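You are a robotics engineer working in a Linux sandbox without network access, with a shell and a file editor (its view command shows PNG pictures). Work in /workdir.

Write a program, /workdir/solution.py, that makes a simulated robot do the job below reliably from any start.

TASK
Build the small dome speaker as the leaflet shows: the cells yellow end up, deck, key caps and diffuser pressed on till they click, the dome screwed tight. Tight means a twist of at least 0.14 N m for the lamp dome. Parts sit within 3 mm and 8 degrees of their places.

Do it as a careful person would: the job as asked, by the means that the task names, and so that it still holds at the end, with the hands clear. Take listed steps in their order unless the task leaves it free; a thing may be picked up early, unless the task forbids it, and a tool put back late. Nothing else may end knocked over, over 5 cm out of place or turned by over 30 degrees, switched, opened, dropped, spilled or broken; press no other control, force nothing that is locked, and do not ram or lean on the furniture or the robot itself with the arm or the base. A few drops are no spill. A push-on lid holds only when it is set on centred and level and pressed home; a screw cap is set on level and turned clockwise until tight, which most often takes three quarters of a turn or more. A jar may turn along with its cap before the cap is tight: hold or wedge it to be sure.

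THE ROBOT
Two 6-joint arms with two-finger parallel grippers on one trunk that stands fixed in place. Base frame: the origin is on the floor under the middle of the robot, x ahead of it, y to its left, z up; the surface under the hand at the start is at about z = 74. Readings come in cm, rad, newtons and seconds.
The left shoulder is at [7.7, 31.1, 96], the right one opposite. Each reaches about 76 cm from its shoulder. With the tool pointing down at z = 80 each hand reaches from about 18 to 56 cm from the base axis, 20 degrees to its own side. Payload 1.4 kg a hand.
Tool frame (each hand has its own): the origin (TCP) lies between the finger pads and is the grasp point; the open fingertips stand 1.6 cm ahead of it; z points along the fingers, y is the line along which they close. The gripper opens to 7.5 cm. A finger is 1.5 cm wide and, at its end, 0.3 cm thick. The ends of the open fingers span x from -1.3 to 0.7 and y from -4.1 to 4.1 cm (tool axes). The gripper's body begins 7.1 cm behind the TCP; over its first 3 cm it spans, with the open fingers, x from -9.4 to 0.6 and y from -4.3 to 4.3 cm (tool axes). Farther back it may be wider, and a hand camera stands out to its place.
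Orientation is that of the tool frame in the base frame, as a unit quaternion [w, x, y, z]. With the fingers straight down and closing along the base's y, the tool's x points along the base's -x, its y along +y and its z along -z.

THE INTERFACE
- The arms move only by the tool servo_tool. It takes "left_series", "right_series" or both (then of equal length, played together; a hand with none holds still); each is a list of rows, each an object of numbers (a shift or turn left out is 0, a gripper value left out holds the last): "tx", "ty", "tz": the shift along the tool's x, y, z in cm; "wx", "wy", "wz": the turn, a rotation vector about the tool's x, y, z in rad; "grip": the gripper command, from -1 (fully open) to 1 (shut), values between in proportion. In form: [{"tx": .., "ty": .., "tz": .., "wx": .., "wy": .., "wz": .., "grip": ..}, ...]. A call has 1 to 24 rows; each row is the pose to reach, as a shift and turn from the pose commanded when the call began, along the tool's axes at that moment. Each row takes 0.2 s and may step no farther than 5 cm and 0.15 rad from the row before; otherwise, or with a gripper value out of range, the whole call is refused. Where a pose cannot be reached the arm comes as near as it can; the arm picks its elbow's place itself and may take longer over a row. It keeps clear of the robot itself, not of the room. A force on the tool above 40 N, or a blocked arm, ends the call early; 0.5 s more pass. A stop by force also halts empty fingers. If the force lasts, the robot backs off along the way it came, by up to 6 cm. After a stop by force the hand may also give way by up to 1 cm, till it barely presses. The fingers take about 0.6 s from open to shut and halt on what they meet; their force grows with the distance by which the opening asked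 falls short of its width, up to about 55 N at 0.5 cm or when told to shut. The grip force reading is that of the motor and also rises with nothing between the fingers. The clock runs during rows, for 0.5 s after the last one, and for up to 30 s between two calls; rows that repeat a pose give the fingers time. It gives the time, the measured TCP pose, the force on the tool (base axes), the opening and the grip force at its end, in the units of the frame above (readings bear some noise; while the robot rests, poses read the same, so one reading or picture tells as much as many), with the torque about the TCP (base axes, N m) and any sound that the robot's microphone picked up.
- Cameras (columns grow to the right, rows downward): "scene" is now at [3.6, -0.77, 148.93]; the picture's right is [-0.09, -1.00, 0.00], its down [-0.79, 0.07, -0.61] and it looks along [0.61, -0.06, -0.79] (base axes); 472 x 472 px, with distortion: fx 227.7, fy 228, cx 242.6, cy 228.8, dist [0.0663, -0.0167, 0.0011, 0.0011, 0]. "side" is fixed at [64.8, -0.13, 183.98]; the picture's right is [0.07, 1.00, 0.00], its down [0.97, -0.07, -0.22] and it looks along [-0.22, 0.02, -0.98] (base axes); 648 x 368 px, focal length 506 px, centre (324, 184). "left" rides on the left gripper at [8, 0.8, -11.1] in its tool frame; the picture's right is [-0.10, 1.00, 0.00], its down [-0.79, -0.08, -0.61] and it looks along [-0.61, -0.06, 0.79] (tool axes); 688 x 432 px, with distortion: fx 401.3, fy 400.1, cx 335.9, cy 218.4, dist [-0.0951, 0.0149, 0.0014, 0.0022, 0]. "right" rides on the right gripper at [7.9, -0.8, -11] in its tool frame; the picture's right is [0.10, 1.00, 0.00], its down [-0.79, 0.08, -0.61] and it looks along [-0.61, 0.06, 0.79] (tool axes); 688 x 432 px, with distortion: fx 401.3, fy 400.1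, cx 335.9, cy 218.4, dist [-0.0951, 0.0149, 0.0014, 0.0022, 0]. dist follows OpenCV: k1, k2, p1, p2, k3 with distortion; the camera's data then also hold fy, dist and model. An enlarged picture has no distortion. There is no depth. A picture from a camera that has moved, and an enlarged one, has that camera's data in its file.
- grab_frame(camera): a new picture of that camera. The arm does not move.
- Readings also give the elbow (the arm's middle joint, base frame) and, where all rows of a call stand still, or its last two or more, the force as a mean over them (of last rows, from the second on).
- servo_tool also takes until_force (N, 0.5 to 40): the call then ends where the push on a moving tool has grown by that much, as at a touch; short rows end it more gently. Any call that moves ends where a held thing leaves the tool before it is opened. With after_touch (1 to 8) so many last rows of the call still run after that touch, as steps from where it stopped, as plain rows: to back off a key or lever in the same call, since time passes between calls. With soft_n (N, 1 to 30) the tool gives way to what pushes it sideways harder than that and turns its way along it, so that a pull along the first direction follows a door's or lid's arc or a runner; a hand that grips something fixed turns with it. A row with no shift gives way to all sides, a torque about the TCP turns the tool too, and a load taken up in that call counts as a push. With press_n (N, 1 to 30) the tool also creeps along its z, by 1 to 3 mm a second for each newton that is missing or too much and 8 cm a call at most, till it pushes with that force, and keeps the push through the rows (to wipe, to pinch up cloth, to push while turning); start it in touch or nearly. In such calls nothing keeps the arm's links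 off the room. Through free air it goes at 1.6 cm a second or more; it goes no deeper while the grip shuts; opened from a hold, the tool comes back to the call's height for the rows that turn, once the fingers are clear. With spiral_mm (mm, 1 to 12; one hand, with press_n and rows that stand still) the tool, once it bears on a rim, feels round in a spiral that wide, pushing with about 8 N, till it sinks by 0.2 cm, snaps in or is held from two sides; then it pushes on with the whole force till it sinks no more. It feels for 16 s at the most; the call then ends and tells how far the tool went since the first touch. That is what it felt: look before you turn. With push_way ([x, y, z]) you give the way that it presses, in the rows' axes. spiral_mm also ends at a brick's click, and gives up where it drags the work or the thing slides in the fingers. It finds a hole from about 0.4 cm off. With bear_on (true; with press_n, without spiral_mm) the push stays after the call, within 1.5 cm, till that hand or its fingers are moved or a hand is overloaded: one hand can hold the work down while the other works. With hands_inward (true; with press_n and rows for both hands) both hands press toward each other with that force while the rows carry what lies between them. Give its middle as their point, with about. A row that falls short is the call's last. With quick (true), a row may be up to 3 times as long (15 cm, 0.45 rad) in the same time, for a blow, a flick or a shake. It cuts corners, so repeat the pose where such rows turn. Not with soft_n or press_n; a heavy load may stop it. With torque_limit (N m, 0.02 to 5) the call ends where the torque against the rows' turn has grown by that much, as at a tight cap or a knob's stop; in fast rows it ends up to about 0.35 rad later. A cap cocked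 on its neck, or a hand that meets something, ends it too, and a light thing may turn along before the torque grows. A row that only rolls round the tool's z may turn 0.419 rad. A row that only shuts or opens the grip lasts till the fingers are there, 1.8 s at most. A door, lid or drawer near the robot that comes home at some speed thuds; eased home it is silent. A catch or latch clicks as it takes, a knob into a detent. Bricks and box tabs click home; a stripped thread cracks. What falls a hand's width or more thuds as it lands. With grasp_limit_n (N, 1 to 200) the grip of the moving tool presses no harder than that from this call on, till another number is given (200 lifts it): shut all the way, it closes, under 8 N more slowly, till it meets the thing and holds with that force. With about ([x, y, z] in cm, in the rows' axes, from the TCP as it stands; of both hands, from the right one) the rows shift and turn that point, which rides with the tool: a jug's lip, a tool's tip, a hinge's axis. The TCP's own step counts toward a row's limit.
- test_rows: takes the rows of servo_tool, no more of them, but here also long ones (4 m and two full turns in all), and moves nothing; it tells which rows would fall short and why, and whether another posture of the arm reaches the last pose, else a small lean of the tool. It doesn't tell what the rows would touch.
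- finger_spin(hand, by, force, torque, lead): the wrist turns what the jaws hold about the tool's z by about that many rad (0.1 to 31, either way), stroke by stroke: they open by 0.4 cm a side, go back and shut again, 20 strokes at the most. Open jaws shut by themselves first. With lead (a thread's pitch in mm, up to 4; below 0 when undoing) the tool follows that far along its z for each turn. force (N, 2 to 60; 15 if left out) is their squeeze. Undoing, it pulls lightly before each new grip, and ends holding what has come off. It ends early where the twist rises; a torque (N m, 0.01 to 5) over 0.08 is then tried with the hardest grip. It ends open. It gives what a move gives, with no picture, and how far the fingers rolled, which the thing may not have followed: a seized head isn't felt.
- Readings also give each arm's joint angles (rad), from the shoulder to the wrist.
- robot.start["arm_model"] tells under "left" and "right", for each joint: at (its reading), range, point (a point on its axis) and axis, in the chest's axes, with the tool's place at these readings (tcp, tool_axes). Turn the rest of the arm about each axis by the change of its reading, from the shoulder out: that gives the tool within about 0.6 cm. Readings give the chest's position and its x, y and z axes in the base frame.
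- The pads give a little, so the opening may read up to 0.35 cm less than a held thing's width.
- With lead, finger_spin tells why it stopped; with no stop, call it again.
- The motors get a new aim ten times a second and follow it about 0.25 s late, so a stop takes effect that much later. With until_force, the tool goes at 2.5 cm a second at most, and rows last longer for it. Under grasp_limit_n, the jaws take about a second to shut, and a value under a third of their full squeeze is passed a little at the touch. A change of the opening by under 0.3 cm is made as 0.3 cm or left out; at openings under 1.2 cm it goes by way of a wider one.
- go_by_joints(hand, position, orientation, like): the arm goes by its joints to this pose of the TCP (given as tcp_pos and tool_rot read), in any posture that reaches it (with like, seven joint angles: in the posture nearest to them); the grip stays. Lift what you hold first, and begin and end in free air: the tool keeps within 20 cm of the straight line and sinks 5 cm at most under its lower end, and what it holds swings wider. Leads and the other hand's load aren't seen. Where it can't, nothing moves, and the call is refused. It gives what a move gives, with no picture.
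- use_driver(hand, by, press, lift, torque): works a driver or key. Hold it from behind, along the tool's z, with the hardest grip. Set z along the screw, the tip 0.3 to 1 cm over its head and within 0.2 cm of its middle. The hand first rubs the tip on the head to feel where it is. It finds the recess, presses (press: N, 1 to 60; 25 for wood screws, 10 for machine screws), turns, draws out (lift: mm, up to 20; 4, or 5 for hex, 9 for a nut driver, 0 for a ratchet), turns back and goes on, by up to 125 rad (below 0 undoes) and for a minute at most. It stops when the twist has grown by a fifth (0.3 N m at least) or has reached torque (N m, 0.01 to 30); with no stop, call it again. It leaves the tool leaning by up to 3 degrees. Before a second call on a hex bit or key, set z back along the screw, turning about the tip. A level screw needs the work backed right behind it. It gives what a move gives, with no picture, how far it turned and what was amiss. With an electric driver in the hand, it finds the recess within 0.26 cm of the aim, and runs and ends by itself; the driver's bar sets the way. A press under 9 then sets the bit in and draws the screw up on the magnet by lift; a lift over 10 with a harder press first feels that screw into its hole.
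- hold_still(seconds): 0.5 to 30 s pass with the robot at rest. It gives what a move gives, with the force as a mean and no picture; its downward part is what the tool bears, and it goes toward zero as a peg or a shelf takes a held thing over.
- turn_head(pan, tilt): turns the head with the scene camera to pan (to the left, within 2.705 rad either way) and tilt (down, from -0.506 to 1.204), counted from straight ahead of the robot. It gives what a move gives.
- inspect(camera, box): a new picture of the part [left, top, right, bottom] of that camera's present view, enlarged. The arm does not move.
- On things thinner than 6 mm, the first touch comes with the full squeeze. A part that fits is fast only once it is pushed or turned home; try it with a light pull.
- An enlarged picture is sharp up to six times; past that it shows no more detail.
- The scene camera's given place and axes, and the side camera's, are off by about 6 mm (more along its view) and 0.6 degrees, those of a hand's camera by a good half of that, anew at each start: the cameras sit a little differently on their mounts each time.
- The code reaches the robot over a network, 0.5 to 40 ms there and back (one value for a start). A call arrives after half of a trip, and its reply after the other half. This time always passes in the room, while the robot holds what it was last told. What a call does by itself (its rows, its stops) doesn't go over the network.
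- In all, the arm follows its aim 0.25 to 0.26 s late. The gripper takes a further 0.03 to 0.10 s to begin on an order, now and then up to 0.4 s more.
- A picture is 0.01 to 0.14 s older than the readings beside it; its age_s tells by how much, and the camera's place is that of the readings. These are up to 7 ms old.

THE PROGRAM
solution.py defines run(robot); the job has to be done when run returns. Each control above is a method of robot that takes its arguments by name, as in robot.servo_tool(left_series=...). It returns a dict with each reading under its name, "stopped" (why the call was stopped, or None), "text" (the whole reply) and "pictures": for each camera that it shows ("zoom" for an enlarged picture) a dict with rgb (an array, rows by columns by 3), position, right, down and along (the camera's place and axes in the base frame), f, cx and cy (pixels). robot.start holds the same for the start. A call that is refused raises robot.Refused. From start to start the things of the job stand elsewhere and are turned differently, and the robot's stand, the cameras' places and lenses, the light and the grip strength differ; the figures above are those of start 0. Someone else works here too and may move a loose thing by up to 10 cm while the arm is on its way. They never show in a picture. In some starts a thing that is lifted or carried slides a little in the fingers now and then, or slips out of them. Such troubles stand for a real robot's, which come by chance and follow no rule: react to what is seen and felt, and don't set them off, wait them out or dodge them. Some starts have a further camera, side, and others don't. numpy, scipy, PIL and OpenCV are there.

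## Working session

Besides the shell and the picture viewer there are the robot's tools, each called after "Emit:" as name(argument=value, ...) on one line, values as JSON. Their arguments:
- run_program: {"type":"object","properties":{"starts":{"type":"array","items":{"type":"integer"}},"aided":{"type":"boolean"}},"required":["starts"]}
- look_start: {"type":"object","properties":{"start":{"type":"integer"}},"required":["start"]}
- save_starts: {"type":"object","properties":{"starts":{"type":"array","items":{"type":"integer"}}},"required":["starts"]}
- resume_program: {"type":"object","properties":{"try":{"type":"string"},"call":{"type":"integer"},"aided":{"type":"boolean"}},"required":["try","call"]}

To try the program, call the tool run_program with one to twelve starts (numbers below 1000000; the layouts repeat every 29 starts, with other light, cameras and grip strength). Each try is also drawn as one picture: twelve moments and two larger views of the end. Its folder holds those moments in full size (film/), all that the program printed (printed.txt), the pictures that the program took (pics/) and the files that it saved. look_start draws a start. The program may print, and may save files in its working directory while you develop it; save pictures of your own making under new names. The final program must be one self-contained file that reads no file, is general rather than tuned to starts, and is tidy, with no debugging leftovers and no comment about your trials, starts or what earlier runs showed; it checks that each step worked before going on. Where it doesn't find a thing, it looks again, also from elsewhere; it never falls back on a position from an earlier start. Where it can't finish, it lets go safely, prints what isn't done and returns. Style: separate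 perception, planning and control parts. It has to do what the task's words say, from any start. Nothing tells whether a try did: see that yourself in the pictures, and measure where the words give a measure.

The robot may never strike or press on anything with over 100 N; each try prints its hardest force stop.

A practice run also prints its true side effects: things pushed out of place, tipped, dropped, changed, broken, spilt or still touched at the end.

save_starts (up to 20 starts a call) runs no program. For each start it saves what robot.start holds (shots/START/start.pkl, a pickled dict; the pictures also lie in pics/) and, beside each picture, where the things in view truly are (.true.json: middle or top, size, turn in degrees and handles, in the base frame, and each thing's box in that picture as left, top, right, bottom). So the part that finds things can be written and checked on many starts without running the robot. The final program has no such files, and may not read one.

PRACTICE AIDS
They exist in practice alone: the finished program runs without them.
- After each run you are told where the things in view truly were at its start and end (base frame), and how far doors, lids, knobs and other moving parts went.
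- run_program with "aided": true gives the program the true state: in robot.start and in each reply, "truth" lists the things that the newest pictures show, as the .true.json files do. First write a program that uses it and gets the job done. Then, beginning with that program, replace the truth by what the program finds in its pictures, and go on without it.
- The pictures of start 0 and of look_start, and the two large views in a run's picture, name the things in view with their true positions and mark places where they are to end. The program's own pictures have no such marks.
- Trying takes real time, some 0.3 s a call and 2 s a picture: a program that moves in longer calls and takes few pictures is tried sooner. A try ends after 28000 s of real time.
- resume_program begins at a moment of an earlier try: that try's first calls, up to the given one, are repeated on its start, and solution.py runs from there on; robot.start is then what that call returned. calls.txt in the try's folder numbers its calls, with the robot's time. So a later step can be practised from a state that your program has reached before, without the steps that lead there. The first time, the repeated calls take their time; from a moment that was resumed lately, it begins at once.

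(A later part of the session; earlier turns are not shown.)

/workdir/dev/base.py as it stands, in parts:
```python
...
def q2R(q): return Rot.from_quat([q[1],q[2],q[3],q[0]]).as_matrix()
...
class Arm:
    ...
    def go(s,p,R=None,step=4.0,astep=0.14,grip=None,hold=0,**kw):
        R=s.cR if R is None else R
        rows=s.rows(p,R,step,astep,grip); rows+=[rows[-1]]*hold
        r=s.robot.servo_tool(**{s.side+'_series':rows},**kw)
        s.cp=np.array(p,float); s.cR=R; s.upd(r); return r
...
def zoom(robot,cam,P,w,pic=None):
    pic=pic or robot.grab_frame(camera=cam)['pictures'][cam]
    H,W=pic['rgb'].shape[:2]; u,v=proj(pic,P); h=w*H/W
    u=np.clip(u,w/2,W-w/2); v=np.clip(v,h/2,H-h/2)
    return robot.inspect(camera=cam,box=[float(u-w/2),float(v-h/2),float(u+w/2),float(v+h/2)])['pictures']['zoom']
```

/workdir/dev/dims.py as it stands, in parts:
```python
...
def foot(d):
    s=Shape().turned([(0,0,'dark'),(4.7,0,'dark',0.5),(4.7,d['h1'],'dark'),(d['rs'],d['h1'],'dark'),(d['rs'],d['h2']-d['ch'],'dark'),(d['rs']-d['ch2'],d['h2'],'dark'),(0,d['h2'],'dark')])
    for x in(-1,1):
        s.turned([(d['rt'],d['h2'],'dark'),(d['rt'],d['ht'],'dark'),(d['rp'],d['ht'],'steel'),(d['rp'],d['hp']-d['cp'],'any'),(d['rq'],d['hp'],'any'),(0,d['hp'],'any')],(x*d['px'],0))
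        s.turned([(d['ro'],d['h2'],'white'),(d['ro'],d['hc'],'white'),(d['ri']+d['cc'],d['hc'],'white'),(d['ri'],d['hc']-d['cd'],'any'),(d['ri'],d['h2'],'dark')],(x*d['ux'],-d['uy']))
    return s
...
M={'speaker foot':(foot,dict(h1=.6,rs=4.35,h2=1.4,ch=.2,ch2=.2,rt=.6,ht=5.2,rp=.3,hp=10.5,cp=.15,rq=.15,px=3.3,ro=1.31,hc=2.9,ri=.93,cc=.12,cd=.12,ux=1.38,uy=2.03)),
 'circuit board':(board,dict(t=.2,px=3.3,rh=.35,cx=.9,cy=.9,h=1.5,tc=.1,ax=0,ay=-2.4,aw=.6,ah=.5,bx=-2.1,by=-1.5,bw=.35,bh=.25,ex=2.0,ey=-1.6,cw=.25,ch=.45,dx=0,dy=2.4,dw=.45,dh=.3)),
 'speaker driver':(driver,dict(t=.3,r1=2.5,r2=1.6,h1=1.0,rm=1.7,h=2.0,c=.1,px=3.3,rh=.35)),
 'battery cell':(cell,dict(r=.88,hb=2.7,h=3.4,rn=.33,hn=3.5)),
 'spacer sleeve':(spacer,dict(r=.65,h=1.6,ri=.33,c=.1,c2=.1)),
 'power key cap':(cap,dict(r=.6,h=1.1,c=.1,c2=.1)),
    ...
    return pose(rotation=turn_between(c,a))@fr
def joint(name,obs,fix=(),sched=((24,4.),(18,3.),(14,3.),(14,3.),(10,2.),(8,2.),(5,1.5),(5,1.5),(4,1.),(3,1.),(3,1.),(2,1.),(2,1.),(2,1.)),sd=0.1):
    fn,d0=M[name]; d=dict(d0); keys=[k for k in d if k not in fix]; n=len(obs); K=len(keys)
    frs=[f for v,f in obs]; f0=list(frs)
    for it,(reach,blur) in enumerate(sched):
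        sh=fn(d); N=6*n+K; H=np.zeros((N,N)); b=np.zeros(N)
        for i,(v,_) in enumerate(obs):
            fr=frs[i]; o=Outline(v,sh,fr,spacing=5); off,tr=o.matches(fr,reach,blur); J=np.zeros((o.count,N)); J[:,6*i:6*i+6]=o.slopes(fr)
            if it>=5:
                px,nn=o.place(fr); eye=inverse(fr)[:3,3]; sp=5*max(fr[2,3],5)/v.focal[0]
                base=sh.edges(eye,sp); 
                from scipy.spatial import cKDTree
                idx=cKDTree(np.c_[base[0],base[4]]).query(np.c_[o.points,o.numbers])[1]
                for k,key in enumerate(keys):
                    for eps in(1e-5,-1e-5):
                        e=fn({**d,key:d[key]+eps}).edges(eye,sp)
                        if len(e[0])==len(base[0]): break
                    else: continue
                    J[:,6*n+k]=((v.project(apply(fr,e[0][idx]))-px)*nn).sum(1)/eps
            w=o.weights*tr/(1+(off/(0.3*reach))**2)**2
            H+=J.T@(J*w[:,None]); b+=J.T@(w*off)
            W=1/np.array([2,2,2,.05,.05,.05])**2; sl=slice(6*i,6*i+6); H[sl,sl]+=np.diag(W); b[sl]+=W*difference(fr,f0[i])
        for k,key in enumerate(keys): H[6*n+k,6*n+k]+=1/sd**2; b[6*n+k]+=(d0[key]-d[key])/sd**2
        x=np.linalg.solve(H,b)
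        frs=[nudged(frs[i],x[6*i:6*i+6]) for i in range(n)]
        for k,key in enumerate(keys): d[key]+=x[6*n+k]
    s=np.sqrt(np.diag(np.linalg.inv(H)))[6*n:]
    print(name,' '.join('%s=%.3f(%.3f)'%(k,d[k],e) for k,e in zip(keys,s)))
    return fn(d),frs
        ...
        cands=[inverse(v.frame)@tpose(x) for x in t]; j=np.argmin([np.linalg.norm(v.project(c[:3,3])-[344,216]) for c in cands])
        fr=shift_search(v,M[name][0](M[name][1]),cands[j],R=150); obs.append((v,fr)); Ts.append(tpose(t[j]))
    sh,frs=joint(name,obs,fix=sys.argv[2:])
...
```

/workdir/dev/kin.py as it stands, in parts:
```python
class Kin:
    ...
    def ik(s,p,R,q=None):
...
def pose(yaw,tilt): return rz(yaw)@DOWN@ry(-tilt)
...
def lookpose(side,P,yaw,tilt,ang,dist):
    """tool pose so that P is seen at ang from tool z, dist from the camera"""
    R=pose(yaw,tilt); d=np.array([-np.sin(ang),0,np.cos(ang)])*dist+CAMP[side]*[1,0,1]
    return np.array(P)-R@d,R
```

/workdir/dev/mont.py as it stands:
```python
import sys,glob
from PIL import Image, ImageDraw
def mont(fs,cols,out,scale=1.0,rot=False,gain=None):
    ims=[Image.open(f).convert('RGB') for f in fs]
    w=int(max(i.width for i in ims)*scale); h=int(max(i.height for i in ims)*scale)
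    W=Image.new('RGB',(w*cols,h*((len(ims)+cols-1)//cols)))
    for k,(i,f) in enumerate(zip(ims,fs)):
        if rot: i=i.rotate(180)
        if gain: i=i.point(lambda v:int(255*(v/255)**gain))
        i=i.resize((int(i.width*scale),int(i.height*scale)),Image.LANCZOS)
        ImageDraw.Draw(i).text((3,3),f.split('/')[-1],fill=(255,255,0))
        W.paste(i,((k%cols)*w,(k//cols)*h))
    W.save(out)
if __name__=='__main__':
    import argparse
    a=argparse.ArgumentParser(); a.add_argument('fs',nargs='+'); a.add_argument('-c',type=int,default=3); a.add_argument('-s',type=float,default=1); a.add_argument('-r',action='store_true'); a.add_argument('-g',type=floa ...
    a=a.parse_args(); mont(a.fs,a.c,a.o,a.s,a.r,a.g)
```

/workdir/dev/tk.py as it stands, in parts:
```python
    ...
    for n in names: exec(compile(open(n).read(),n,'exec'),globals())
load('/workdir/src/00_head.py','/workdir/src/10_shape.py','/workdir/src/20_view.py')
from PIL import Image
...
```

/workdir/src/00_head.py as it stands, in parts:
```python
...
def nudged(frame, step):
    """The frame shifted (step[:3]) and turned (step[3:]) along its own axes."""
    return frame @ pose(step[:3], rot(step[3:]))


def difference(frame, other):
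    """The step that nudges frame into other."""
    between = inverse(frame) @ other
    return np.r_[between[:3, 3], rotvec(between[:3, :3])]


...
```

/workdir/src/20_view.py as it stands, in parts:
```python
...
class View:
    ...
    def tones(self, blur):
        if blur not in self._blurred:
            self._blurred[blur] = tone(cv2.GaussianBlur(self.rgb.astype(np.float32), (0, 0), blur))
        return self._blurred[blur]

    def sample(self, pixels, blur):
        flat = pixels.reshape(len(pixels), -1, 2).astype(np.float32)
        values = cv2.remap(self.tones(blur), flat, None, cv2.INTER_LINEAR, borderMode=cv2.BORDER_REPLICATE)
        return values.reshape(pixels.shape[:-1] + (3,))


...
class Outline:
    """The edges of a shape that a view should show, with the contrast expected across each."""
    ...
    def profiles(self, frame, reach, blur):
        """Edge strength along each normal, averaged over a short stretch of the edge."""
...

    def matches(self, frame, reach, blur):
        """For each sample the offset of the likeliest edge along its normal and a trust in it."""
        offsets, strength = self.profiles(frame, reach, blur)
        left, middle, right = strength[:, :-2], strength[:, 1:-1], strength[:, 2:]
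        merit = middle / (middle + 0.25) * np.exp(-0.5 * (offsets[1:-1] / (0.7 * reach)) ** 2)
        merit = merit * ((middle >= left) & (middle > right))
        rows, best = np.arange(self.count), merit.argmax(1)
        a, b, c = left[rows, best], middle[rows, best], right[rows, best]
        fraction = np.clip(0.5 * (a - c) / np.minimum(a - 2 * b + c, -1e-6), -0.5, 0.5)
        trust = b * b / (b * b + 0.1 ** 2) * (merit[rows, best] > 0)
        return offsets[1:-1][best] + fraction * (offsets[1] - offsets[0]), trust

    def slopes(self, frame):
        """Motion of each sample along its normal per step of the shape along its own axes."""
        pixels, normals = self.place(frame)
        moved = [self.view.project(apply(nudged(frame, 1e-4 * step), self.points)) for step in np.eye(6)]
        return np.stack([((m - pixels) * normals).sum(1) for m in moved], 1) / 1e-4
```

View /tmp/b.png

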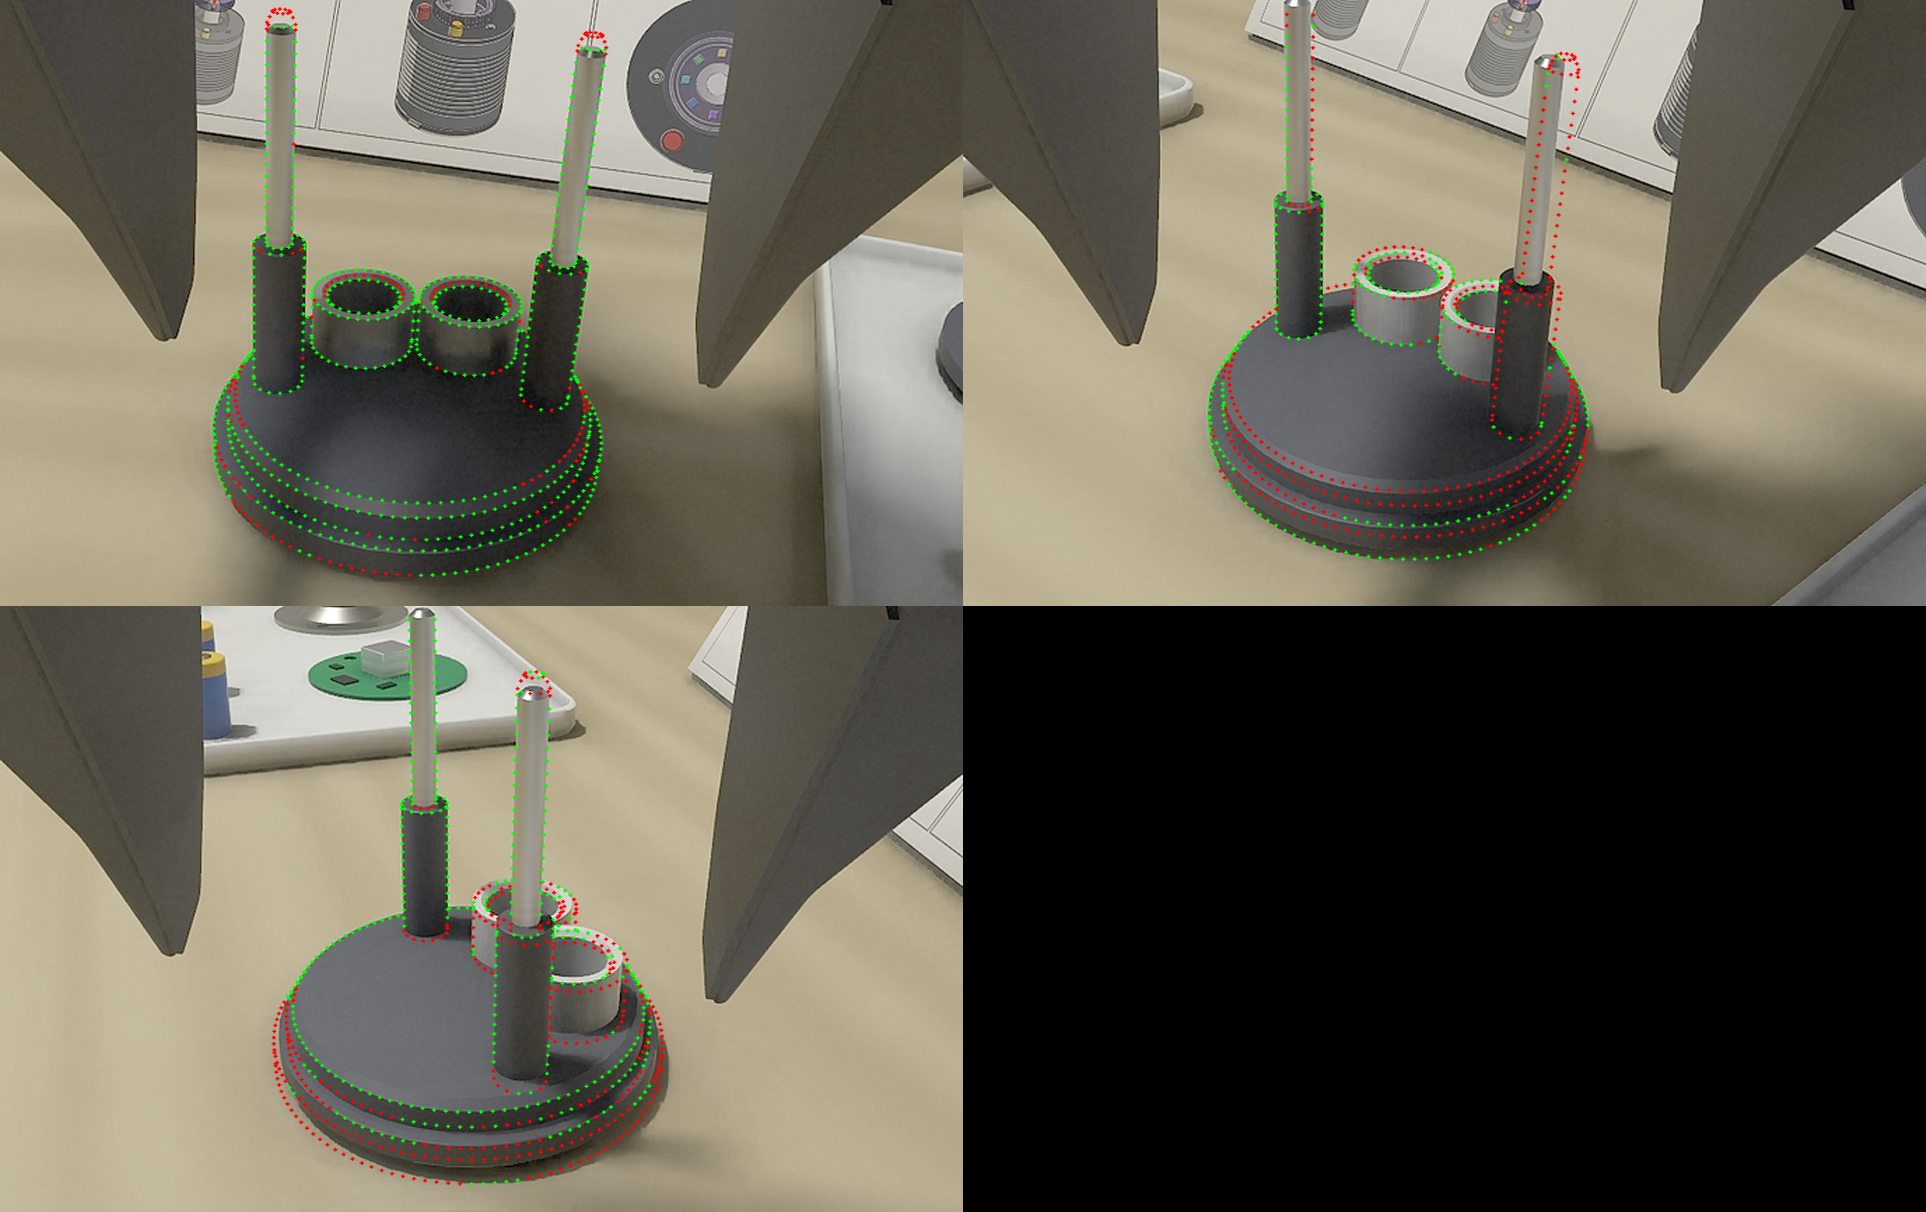

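View /tmp/a.png

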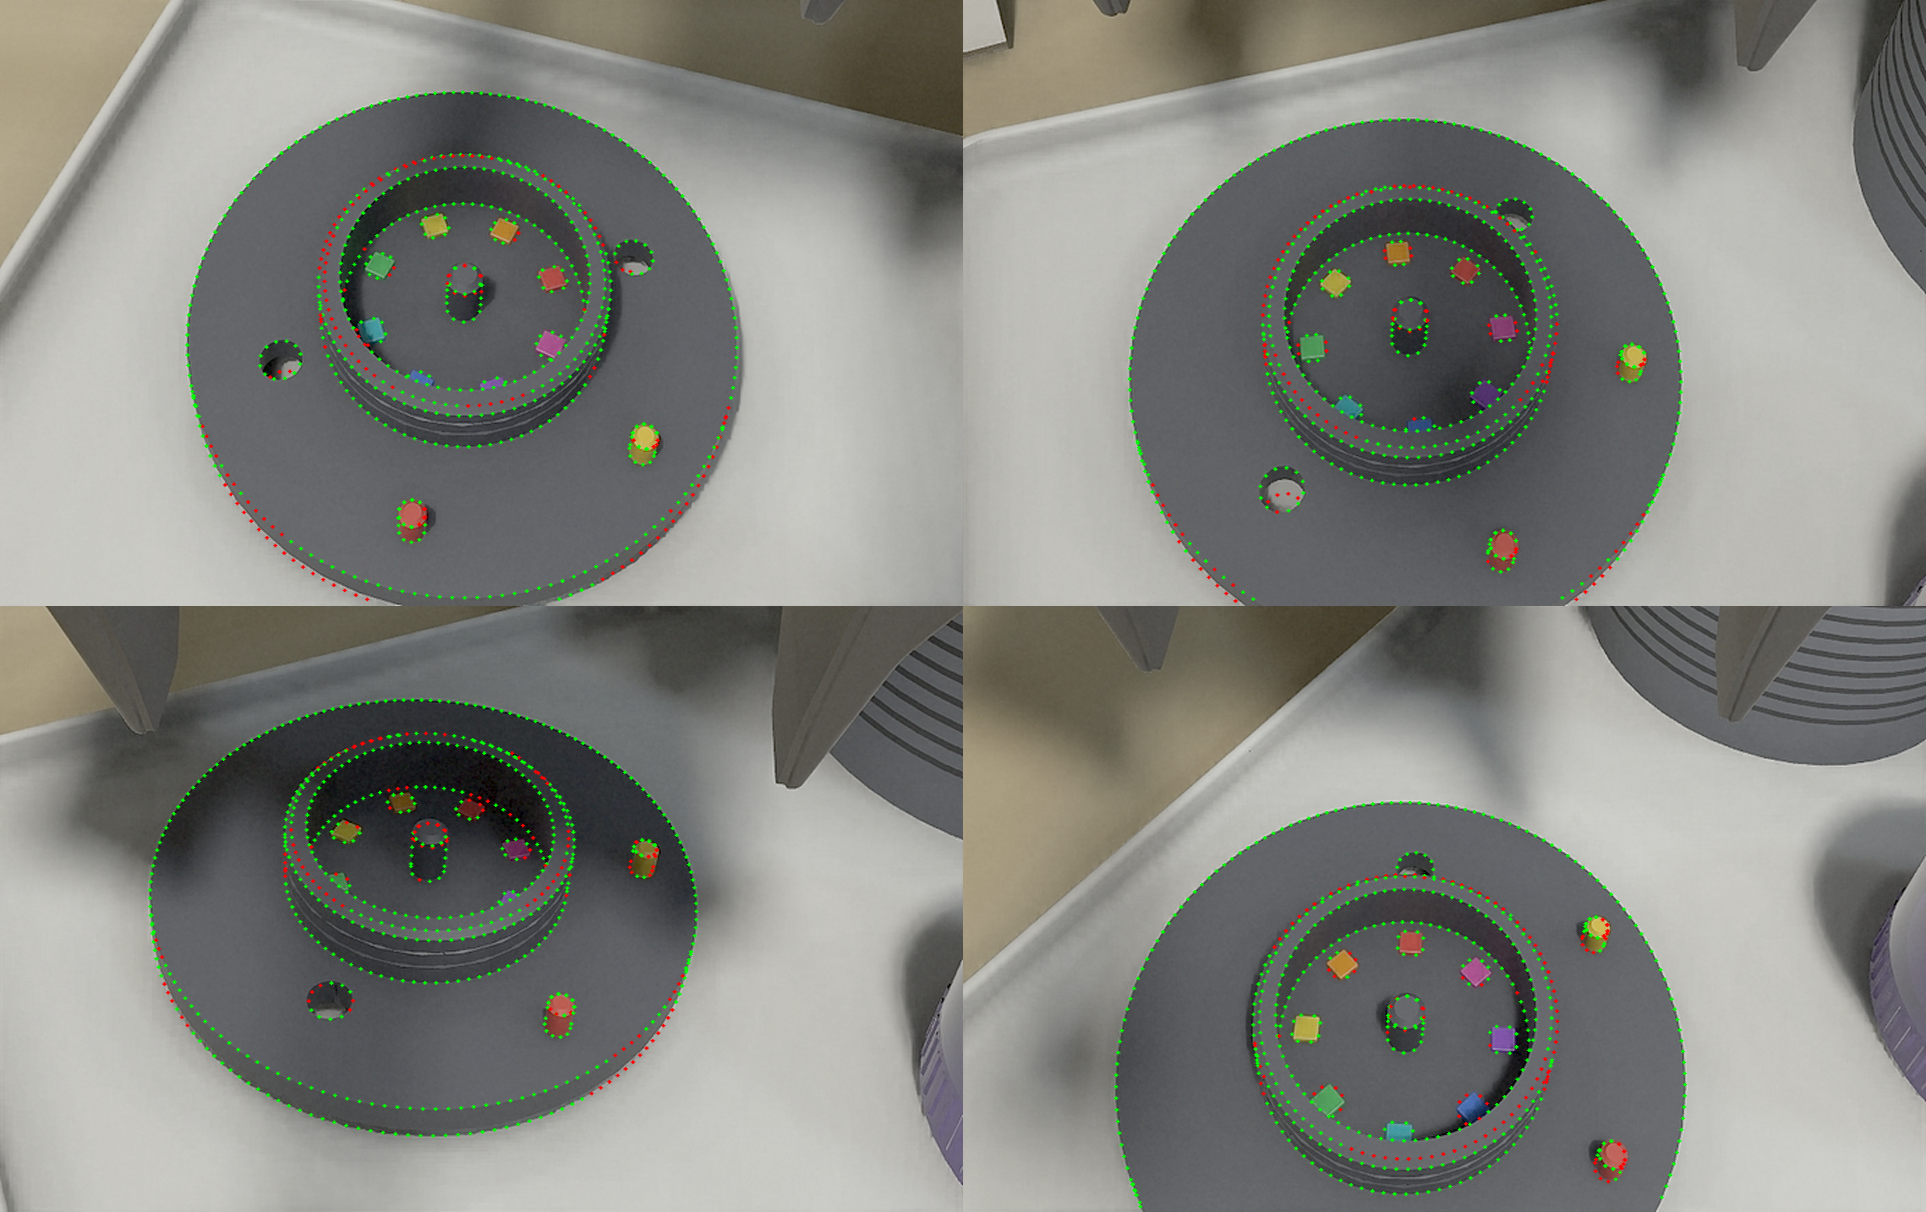

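```bash
cd /workdir; python3 - <<'E'
s=open('src/20_view.py').read()
i=s.index('    def matches('); j=s.index('    def slopes(')
s=s[:i]+'''    def peaks(self, frame, reach, blur, keep):
        """For each sample the offsets of the strongest edges along its normal and a trust in each."""
        offsets, strength = self.profiles(frame, reach, blur)
        left, middle, right = strength[:, :-2], strength[:, 1:-1], strength[:, 2:]
        heights = middle * ((middle >= left) & (middle > right))
        best = np.argsort(-heights, 1)[:, :keep]
        a, b, c, height = (np.take_along_axis(x, best, 1) for x in (left, middle, right, heights))
        fraction = np.clip(0.5 * (a - c) / np.minimum(a - 2 * b + c, -1e-6), -0.5, 0.5)
        floor = self.view.grain(blur)
        trust = height ** 2 / (height ** 2 + floor ** 2) * (0.5 + 0.5 * height / (height + 0.2))
        return offsets[1:-1][best] + fraction * (offsets[1] - offsets[0]), trust

'''+s[j:]
s=s.replace('''    def sample(self''','''    def grain(self, blur):
        """The edge strength below which a peak may be mere noise."""
        if ("grain", blur) not in self._blurred:
            steps = np.linalg.norm(np.diff(self.tones(blur)[::4], axis=1), axis=-1)
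            self._blurred["grain", blur] = 0.03 + 3.5 * np.hypot(blur, 1.0) * float(np.median(steps))
        return self._blurred["grain", blur]

    def sample(self''')
s+='''

def descend(outline, frame, prior, reach, blur, steps, widths):
    """Pulls each trial step onto the nearby edges; returns the best step, its score and its information.

    prior is (step to the expected pose, information about it), both along the shape's axes.
    """
    offsets, trust = outline.peaks(frame, reach, blur, 5 if reach > 6 else 2)
    slopes, (expected, certainty) = outline.slopes(frame), prior
    for width in widths:
        miss = offsets[None] - (steps @ slopes.T)[..., None]
        merit = trust[None] * np.exp(-0.5 * (miss / width) ** 2)
        best = merit.argmax(2)[..., None]
        weights = np.take_along_axis(merit, best, 2)[..., 0] * outline.weights
        miss = np.take_along_axis(miss, best, 2)[..., 0]
        information = (slopes.T[None] * weights[:, None]) @ slopes / max(width, 1.0) ** 2
        pull = (weights * miss) @ slopes / max(width, 1.0) ** 2 + (expected - steps) @ certainty
        steps = steps + np.linalg.solve(information + certainty, pull[..., None])[..., 0]
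    stray = steps - expected
    scores = weights.sum(1) - 0.5 * ((stray @ certainty) * stray).sum(1)
    winner = scores.argmax()
    return steps[winner], scores[winner], information[winner]
'''
open('src/20_view.py','w').write(s)
s=open('dev/tk.py').read()
s+='''
def _matches(self,frame,reach,blur):
    off,tr=self.peaks(frame,reach,blur,3); k=(tr*np.exp(-0.5*(off/(0.5*reach))**2)).argmax(1)[:,None]
    return np.take_along_axis(off,k,1)[:,0],np.take_along_axis(tr,k,1)[:,0]
Outline.matches=_matches
def multistart(v,sh,fr,n=150,reach=24,others=()):
    rng=np.random.default_rng(0); f0=fr; C=np.diag(1/np.array([2,2,2,.05,.05,.05])**2)
    for reach,blur,n,widths in((reach,1.5,n,(5,4,3,3,2,2,1.5,1.5,1.5)),(10,1.2,60,(3,2,2,1.5,1.2,1.2)),(4,1.,1,(1.5,1,1,1))):
        o=Outline(v,sh,fr,others); J=o.slopes(fr)
        cov=np.linalg.inv(J.T@J/o.count*6/(0.45*reach)**2+C)
        st=rng.multivariate_normal(np.zeros(6),cov,n); st[0]=0
        step,sc,inf=descend(o,fr,(difference(fr,f0),C),reach,blur,st,widths); fr=nudged(fr,step)
    return fr,sc/o.weights.sum()
'''
open('dev/tk.py','w').write(s)
s=open('dev/dims.py').read()
s=s.replace("R=150); obs","R=150); fr,sc=multistart(v,M[name][0](M[name][1]),fr); print(sc); obs")
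s=s.replace("sched=((24,4.),(18,3.),(14,3.),(14,3.),(10,2.),(8,2.),","sched=((8,1.5),(8,1.5),(8,1.5),").replace("it>=5","it>=0").replace("px=3.3","px=3.2")
s=s.replace("dict(h1=.6,rs=4.35,h2=1.4,ch=.2,ch2=.2,rt=.6,ht=5.2,rp=.3,hp=10.5,cp=.15,rq=.15,px=3.2,ro=1.31,hc=2.9,ri=.93,cc=.12,cd=.12,ux=1.38,uy=2.03)","dict(h1=.65,rs=4.35,h2=1.45,ch=.22,ch2=.18,rt=.57,ht=5.1,rp=.29,hp=10.25,cp=.15,rq=.15,px=3.2,ro=1.28,hc=2.85,ri=.91,cc=.11,cd=.11,ux=1.35,uy=2.0)")
open('dev/dims.py','w').write(s)
E
cd dev; time python3 dims.py 'speaker foot'
```

```text
0.6326562558275651
0.6664019304090839
0.6354510329303075
speaker foot h1=0.656(0.014) rs=4.361(0.005) h2=1.457(0.013) ch=0.227(0.008) ch2=0.196(0.008) rt=0.584(0.003) ht=5.143(0.016) rp=0.297(0.003) hp=10.188(0.019) cp=0.121(0.014) rq=0.159(0.017) px=3.228(0.004) ro=1.295(0.004) hc=2.868(0.014) ri=0.918(0.007) cc=0.121(0.012) cd=0.116(0.009) ux=1.360(0.004) uy=2.017(0.007)
[1.027 1.54  0.636] [ 1.809 -1.561  1.462]
[0.897 1.766 0.804] [ 1.204 -2.287  1.453]
[0.489 1.684 0.498] [ 0.756 -2.944  1.496]
real	0m4.062s
user	0m5.998s
sys	0m0.408s
```

View /tmp/a.png

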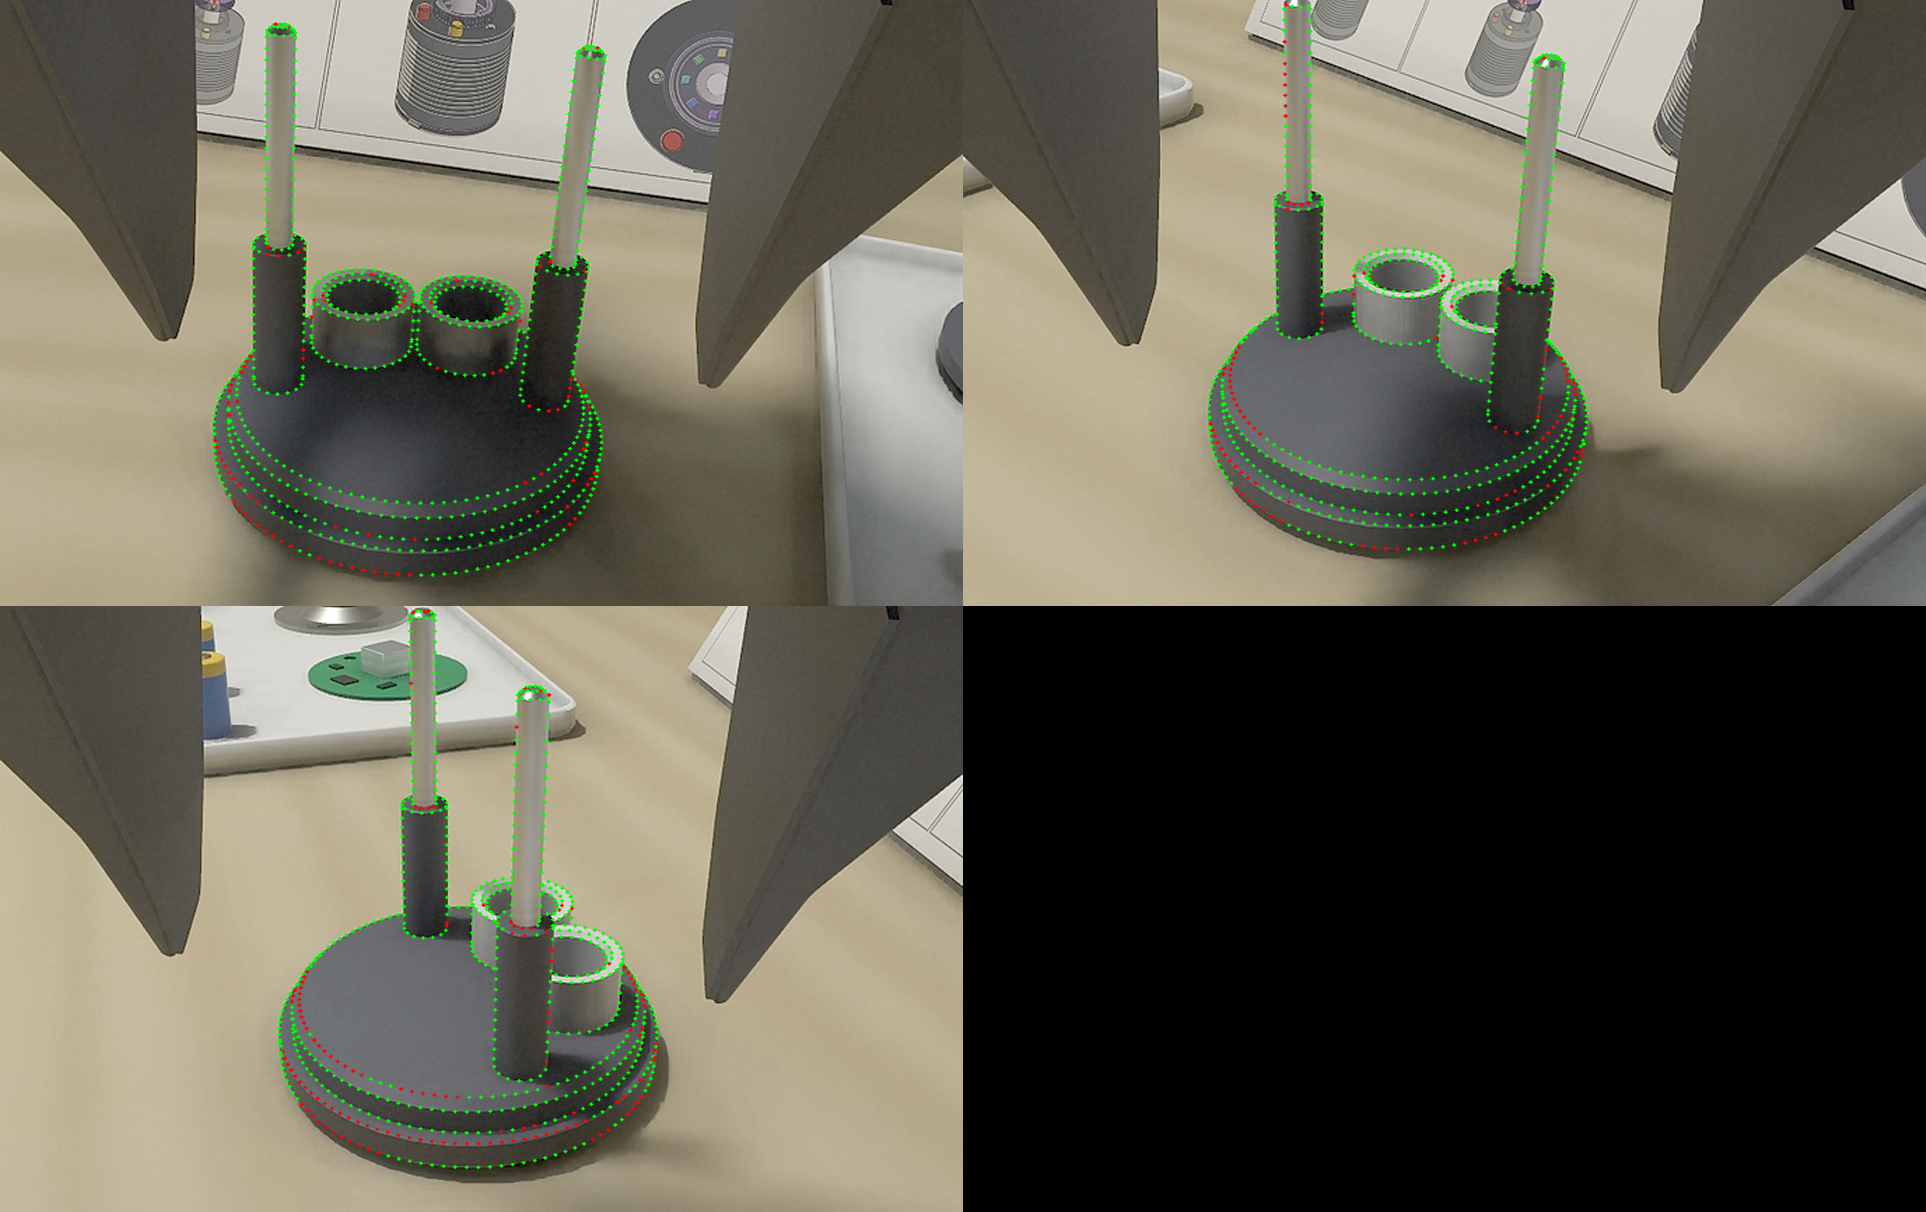

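```bash
cd /workdir/dev; sed -i "s/(4.7,0,'dark',0.5),(4.7,d\['h1'\],'dark')/(d['R'],0,'dark',0.5),(d['R'],d['h1']-d['c0'],'dark'),(d['R']-d['c0'],d['h1'],'dark')/; s/dict(h1=.65,/dict(R=4.68,c0=0.06,h1=.65,/; s/hp=10.25/hp=10.12/" dims.py; python3 dims.py 'speaker foot' px
for n in 'circuit board' 'speaker driver' 'battery cell' 'spacer sleeve' 'power key cap' 'light diffuser' 'grille sleeve' 'lamp dome'; do python3 dims.py "$n" $(case "$n" in 'circuit board'|'speaker driver') ;; 'battery cell') echo hn;; *) echo h;; esac); cp /tmp/a.png "/tmp/d_$n.png"; done; python3 mont.py -c 2 -s 0.52 /tmp/d_*.png
```

```text
0.6641656657786061
0.6642986444232643
0.6422117881315343
speaker foot R=4.678(0.006) c0=0.000(0.005) h1=0.569(0.011) rs=4.323(0.006) h2=1.420(0.012) ch=0.218(0.008) ch2=0.199(0.007) rt=0.580(0.003) ht=5.082(0.014) rp=0.294(0.003) hp=10.096(0.018) cp=0.121(0.014) rq=0.160(0.016) ro=1.285(0.004) hc=2.818(0.012) ri=0.910(0.007) cc=0.117(0.012) cd=0.118(0.009) ux=1.349(0.004) uy=2.000(0.007)
[0.864 1.521 0.781] [ 1.825 -1.82   1.469]
[0.767 1.66  0.947] [ 1.333 -2.482  1.503]
[0.436 1.518 0.646] [ 0.887 -3.003  1.516]
0.5110378029532534
0.5230593891701022
circuit board t=0.164(0.008) px=3.218(0.007) rh=0.363(0.005) cx=0.925(0.004) cy=0.952(0.006) h=1.519(0.010) tc=0.124(0.009) ax=-0.193(0.008) ay=-2.575(0.008) aw=0.593(0.005) ah=0.451(0.006) bx=-2.247(0.011) by=-1.574(0.012) bw=0.349(0.010) bh=0.253(0.010) ex=1.865(0.007) ey=-1.567(0.014) cw=0.242(0.005) ch=0.454(0.012) dx=-0.006(0.010) dy=2.307(0.013) dw=0.493(0.008) dh=0.289(0.010)
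[ 0.433 -0.726 -0.483] [-0.858  0.046  1.445]
[ 0.826 -0.352 -0.596] [-0.307 -0.808  1.721]
0.5511387630144067
0.5747000208879021
speaker driver t=0.300(0.012) r1=2.506(0.004) r2=1.600(0.100) h1=1.061(0.013) rm=1.687(0.003) h=1.942(0.012) c=-0.002(0.005) px=3.212(0.009) rh=0.339(0.007)
[ 0.431 -0.366 -0.547] [-0.447  0.088  1.909]
[ 0.783 -0.238 -0.589] [ 0.252 -0.518  1.624]
0.4685096166482175
0.5538958653459352
0.4698296216757925
battery cell r=0.890(0.006) hb=2.710(0.013) h=3.367(0.009) rn=0.357(0.004)
[ 0.308 -0.619 -0.713] [-0.169 -0.477 -0.42 ]
[ 0.388 -0.516 -0.414] [-1.076 -0.091 -0.565]
[ 0.905 -0.336 -0.737] [ 0.381 -1.296 -1.   ]
0.6006810354693716
0.7289505503202461
0.6294507789330231
spacer sleeve r=0.641(0.002) ri=0.338(0.002) c=0.083(0.003) c2=0.080(0.005)
[ 0.193 -0.321 -0.414] [ 0.246 -0.208 -0.214]
[ 0.28  -0.244 -0.537] [-0.303  0.671 -0.156]
[ 0.706 -0.191 -0.536] [-0.005 -0.358 -0.735]
0.710257441359838
0.7469244711200994
power key cap r=0.593(0.003) c=0.103(0.005) c2=0.096(0.002)
[ 0.901  0.903 -0.582] [ 1.115 -2.471  0.518]
[0.881 1.015 0.242] [ 0.583 -2.706  1.076]
0.5525012719297163
0.4614987263405473
light diffuser r=1.136(0.012) h1=2.679(0.029) r1=0.615(0.010)
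[ 1.36  -0.317 -1.554] [-0.335 -3.017 -0.243]
[ 1.537  0.015 -0.447] [-1.754 -2.625 -1.316]
0.6625714421484539
0.674944234018201
grille sleeve r=4.721(0.008) ri=4.421(0.010)
[ 1.664 -0.093 -0.544] [-0.443 -2.93  -0.423]
[ 1.42 -0.18  0.26] [-1.269 -3.019 -0.652]
0.3498963920717788
0.5705670125642606
lamp dome r=2.797(0.024) R=2.733(0.023) hk=1.197(0.030) b=2.688(0.082)
[1.055 0.131 2.566] [-4.109  1.037 -0.333]
[0.706 0.16  0.491] [ 0.423 -4.019 -0.413]
```

View /tmp/a.png

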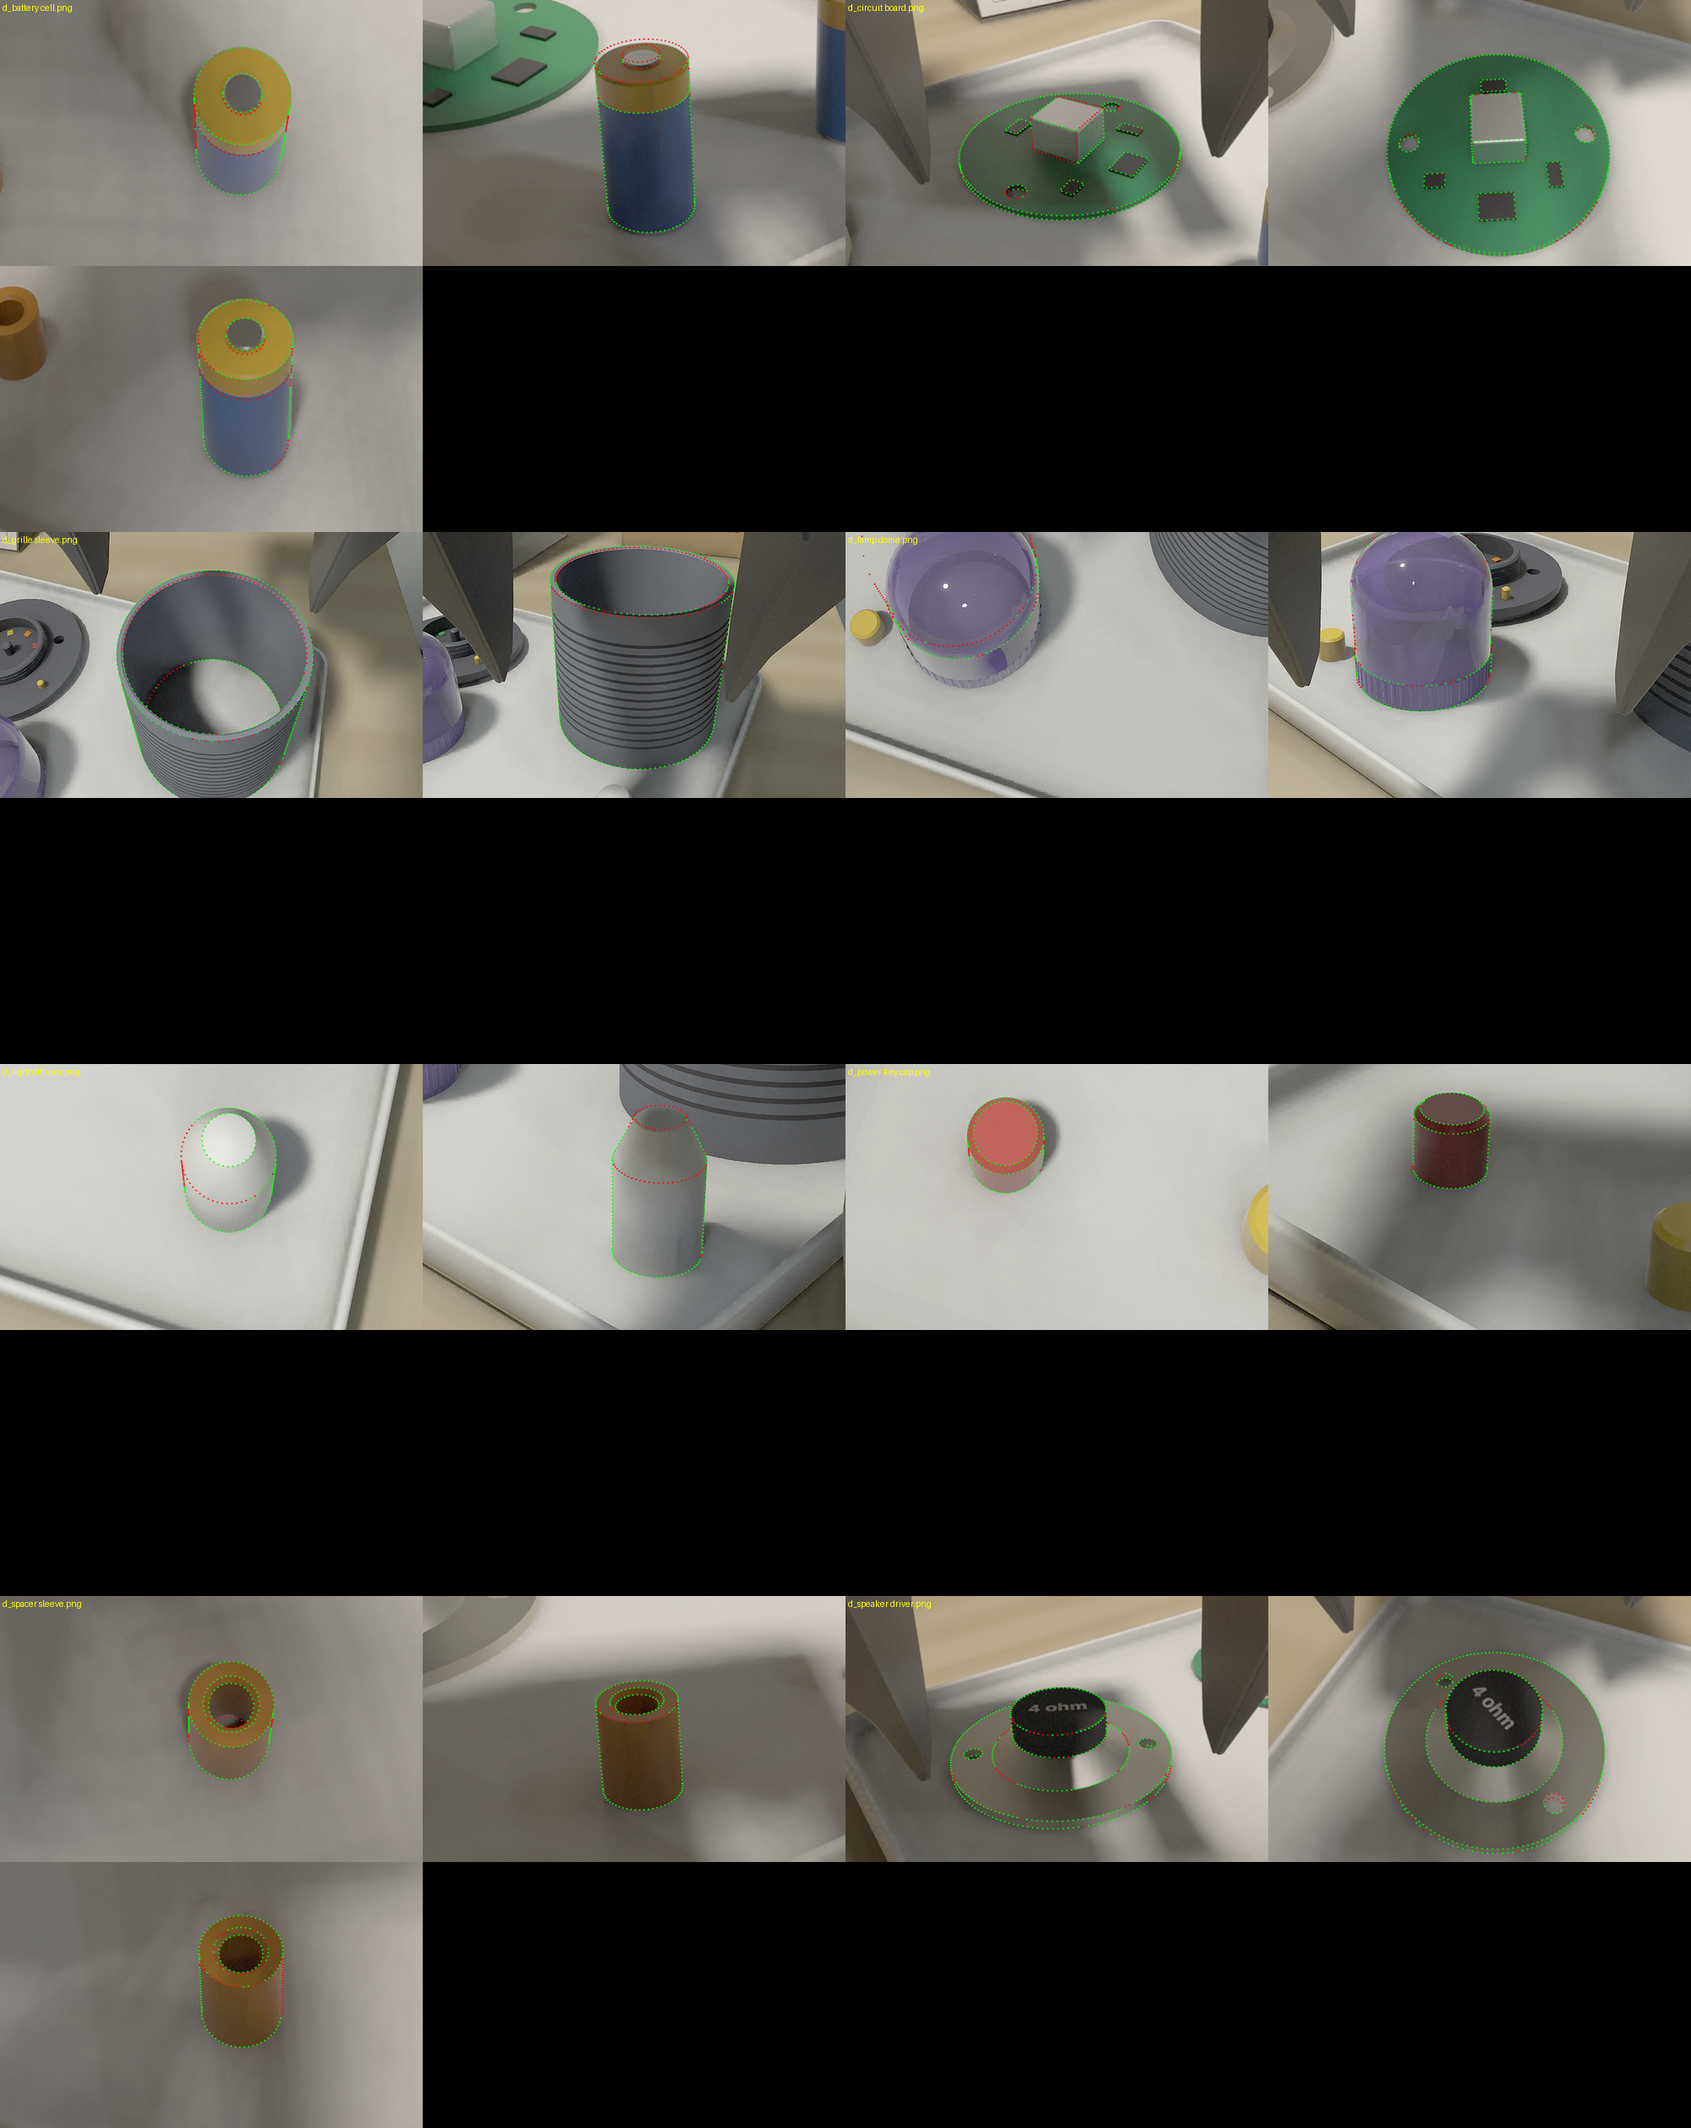

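```bash
cd /workdir; cat dev/base.py dev/kin.py > solution.py; cat >> solution.py <<'E'
def run(robot):
    arms={s:Arm(robot,s) for s in('left','right')}; Ks={s:Kin(robot.start,s) for s in arms}
    log=[]; D=np.radians
    T={t['name']:t for t in robot.start['truth']}
    def snap(side,name,size):
        P=np.array(T[name]['centre'])
        A=arms[side]; c=robot.start['pictures'][side]
        R0=q2R(robot.start[side+'_tool_rot']); p0=np.array(robot.start[side+'_tcp_pos']); M=A.R@R0.T
        pic=dict(c,position=A.p+M@(c['position']-p0),right=M@c['right'],down=M@c['down'],along=M@c['along'])
        dist=np.linalg.norm(pic['position']-P)
        z=zoom(robot,side,P,min(680,pic['f']*size/dist*1.6),pic)
        r=robot.hold_still(seconds=0.5)
        log.append(dict(side=side,name=name,zoom=z,truth=T[name],q=A.r[side+'_joint angles'],p=A.p,R=A.R,cp=A.cp,cR=A.cR,after=r[side+'_tcp_pos']))
    rng=np.random.default_rng(1)
    for side,name,size,zmin in(('right','speaker foot',14,89),('left','circuit board',10,82)):
        A=arms[side]; P=np.array(T[name]['centre']); n=0; cands=[]
        while len(cands)<22:
            yaw=rng.uniform(-80,120); tilt=rng.uniform(0,30); ang=rng.uniform(17,30); dist=rng.uniform(19,32)
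            p,R=lookpose(side,P,D(yaw),D(tilt),D(ang),dist)
            q,e=Ks[side].ik(p,R)
            if e>0.01 or q[2]<0.55 or q[3]>1.45 or p[2]<zmin or abs(q[5])>1.95: continue
            cands.append((yaw,p,R))
        cands.sort(key=lambda c:c[0]+rng.normal()*20)
        for yaw,p,R in cands:
            A.go(p,R,hold=5); snap(side,name,size)
        yaw,p,R=cands[11]; A.go(p,R,hold=5); snap(side,name,size)
        for d in([1,0,0],[0,0,0],[0,1,0],[0,0,0],[0,-1,0],[0,0,0],[0,0,1],[0,0,0]):
            A.go(p+d,R,hold=5); snap(side,name,size)
        if side=='right': A.go([30,-35,97],pose(0,0))
    pickle.dump((log,robot.start),open('log.pkl','wb'))
E
```

```text
(no output)
```

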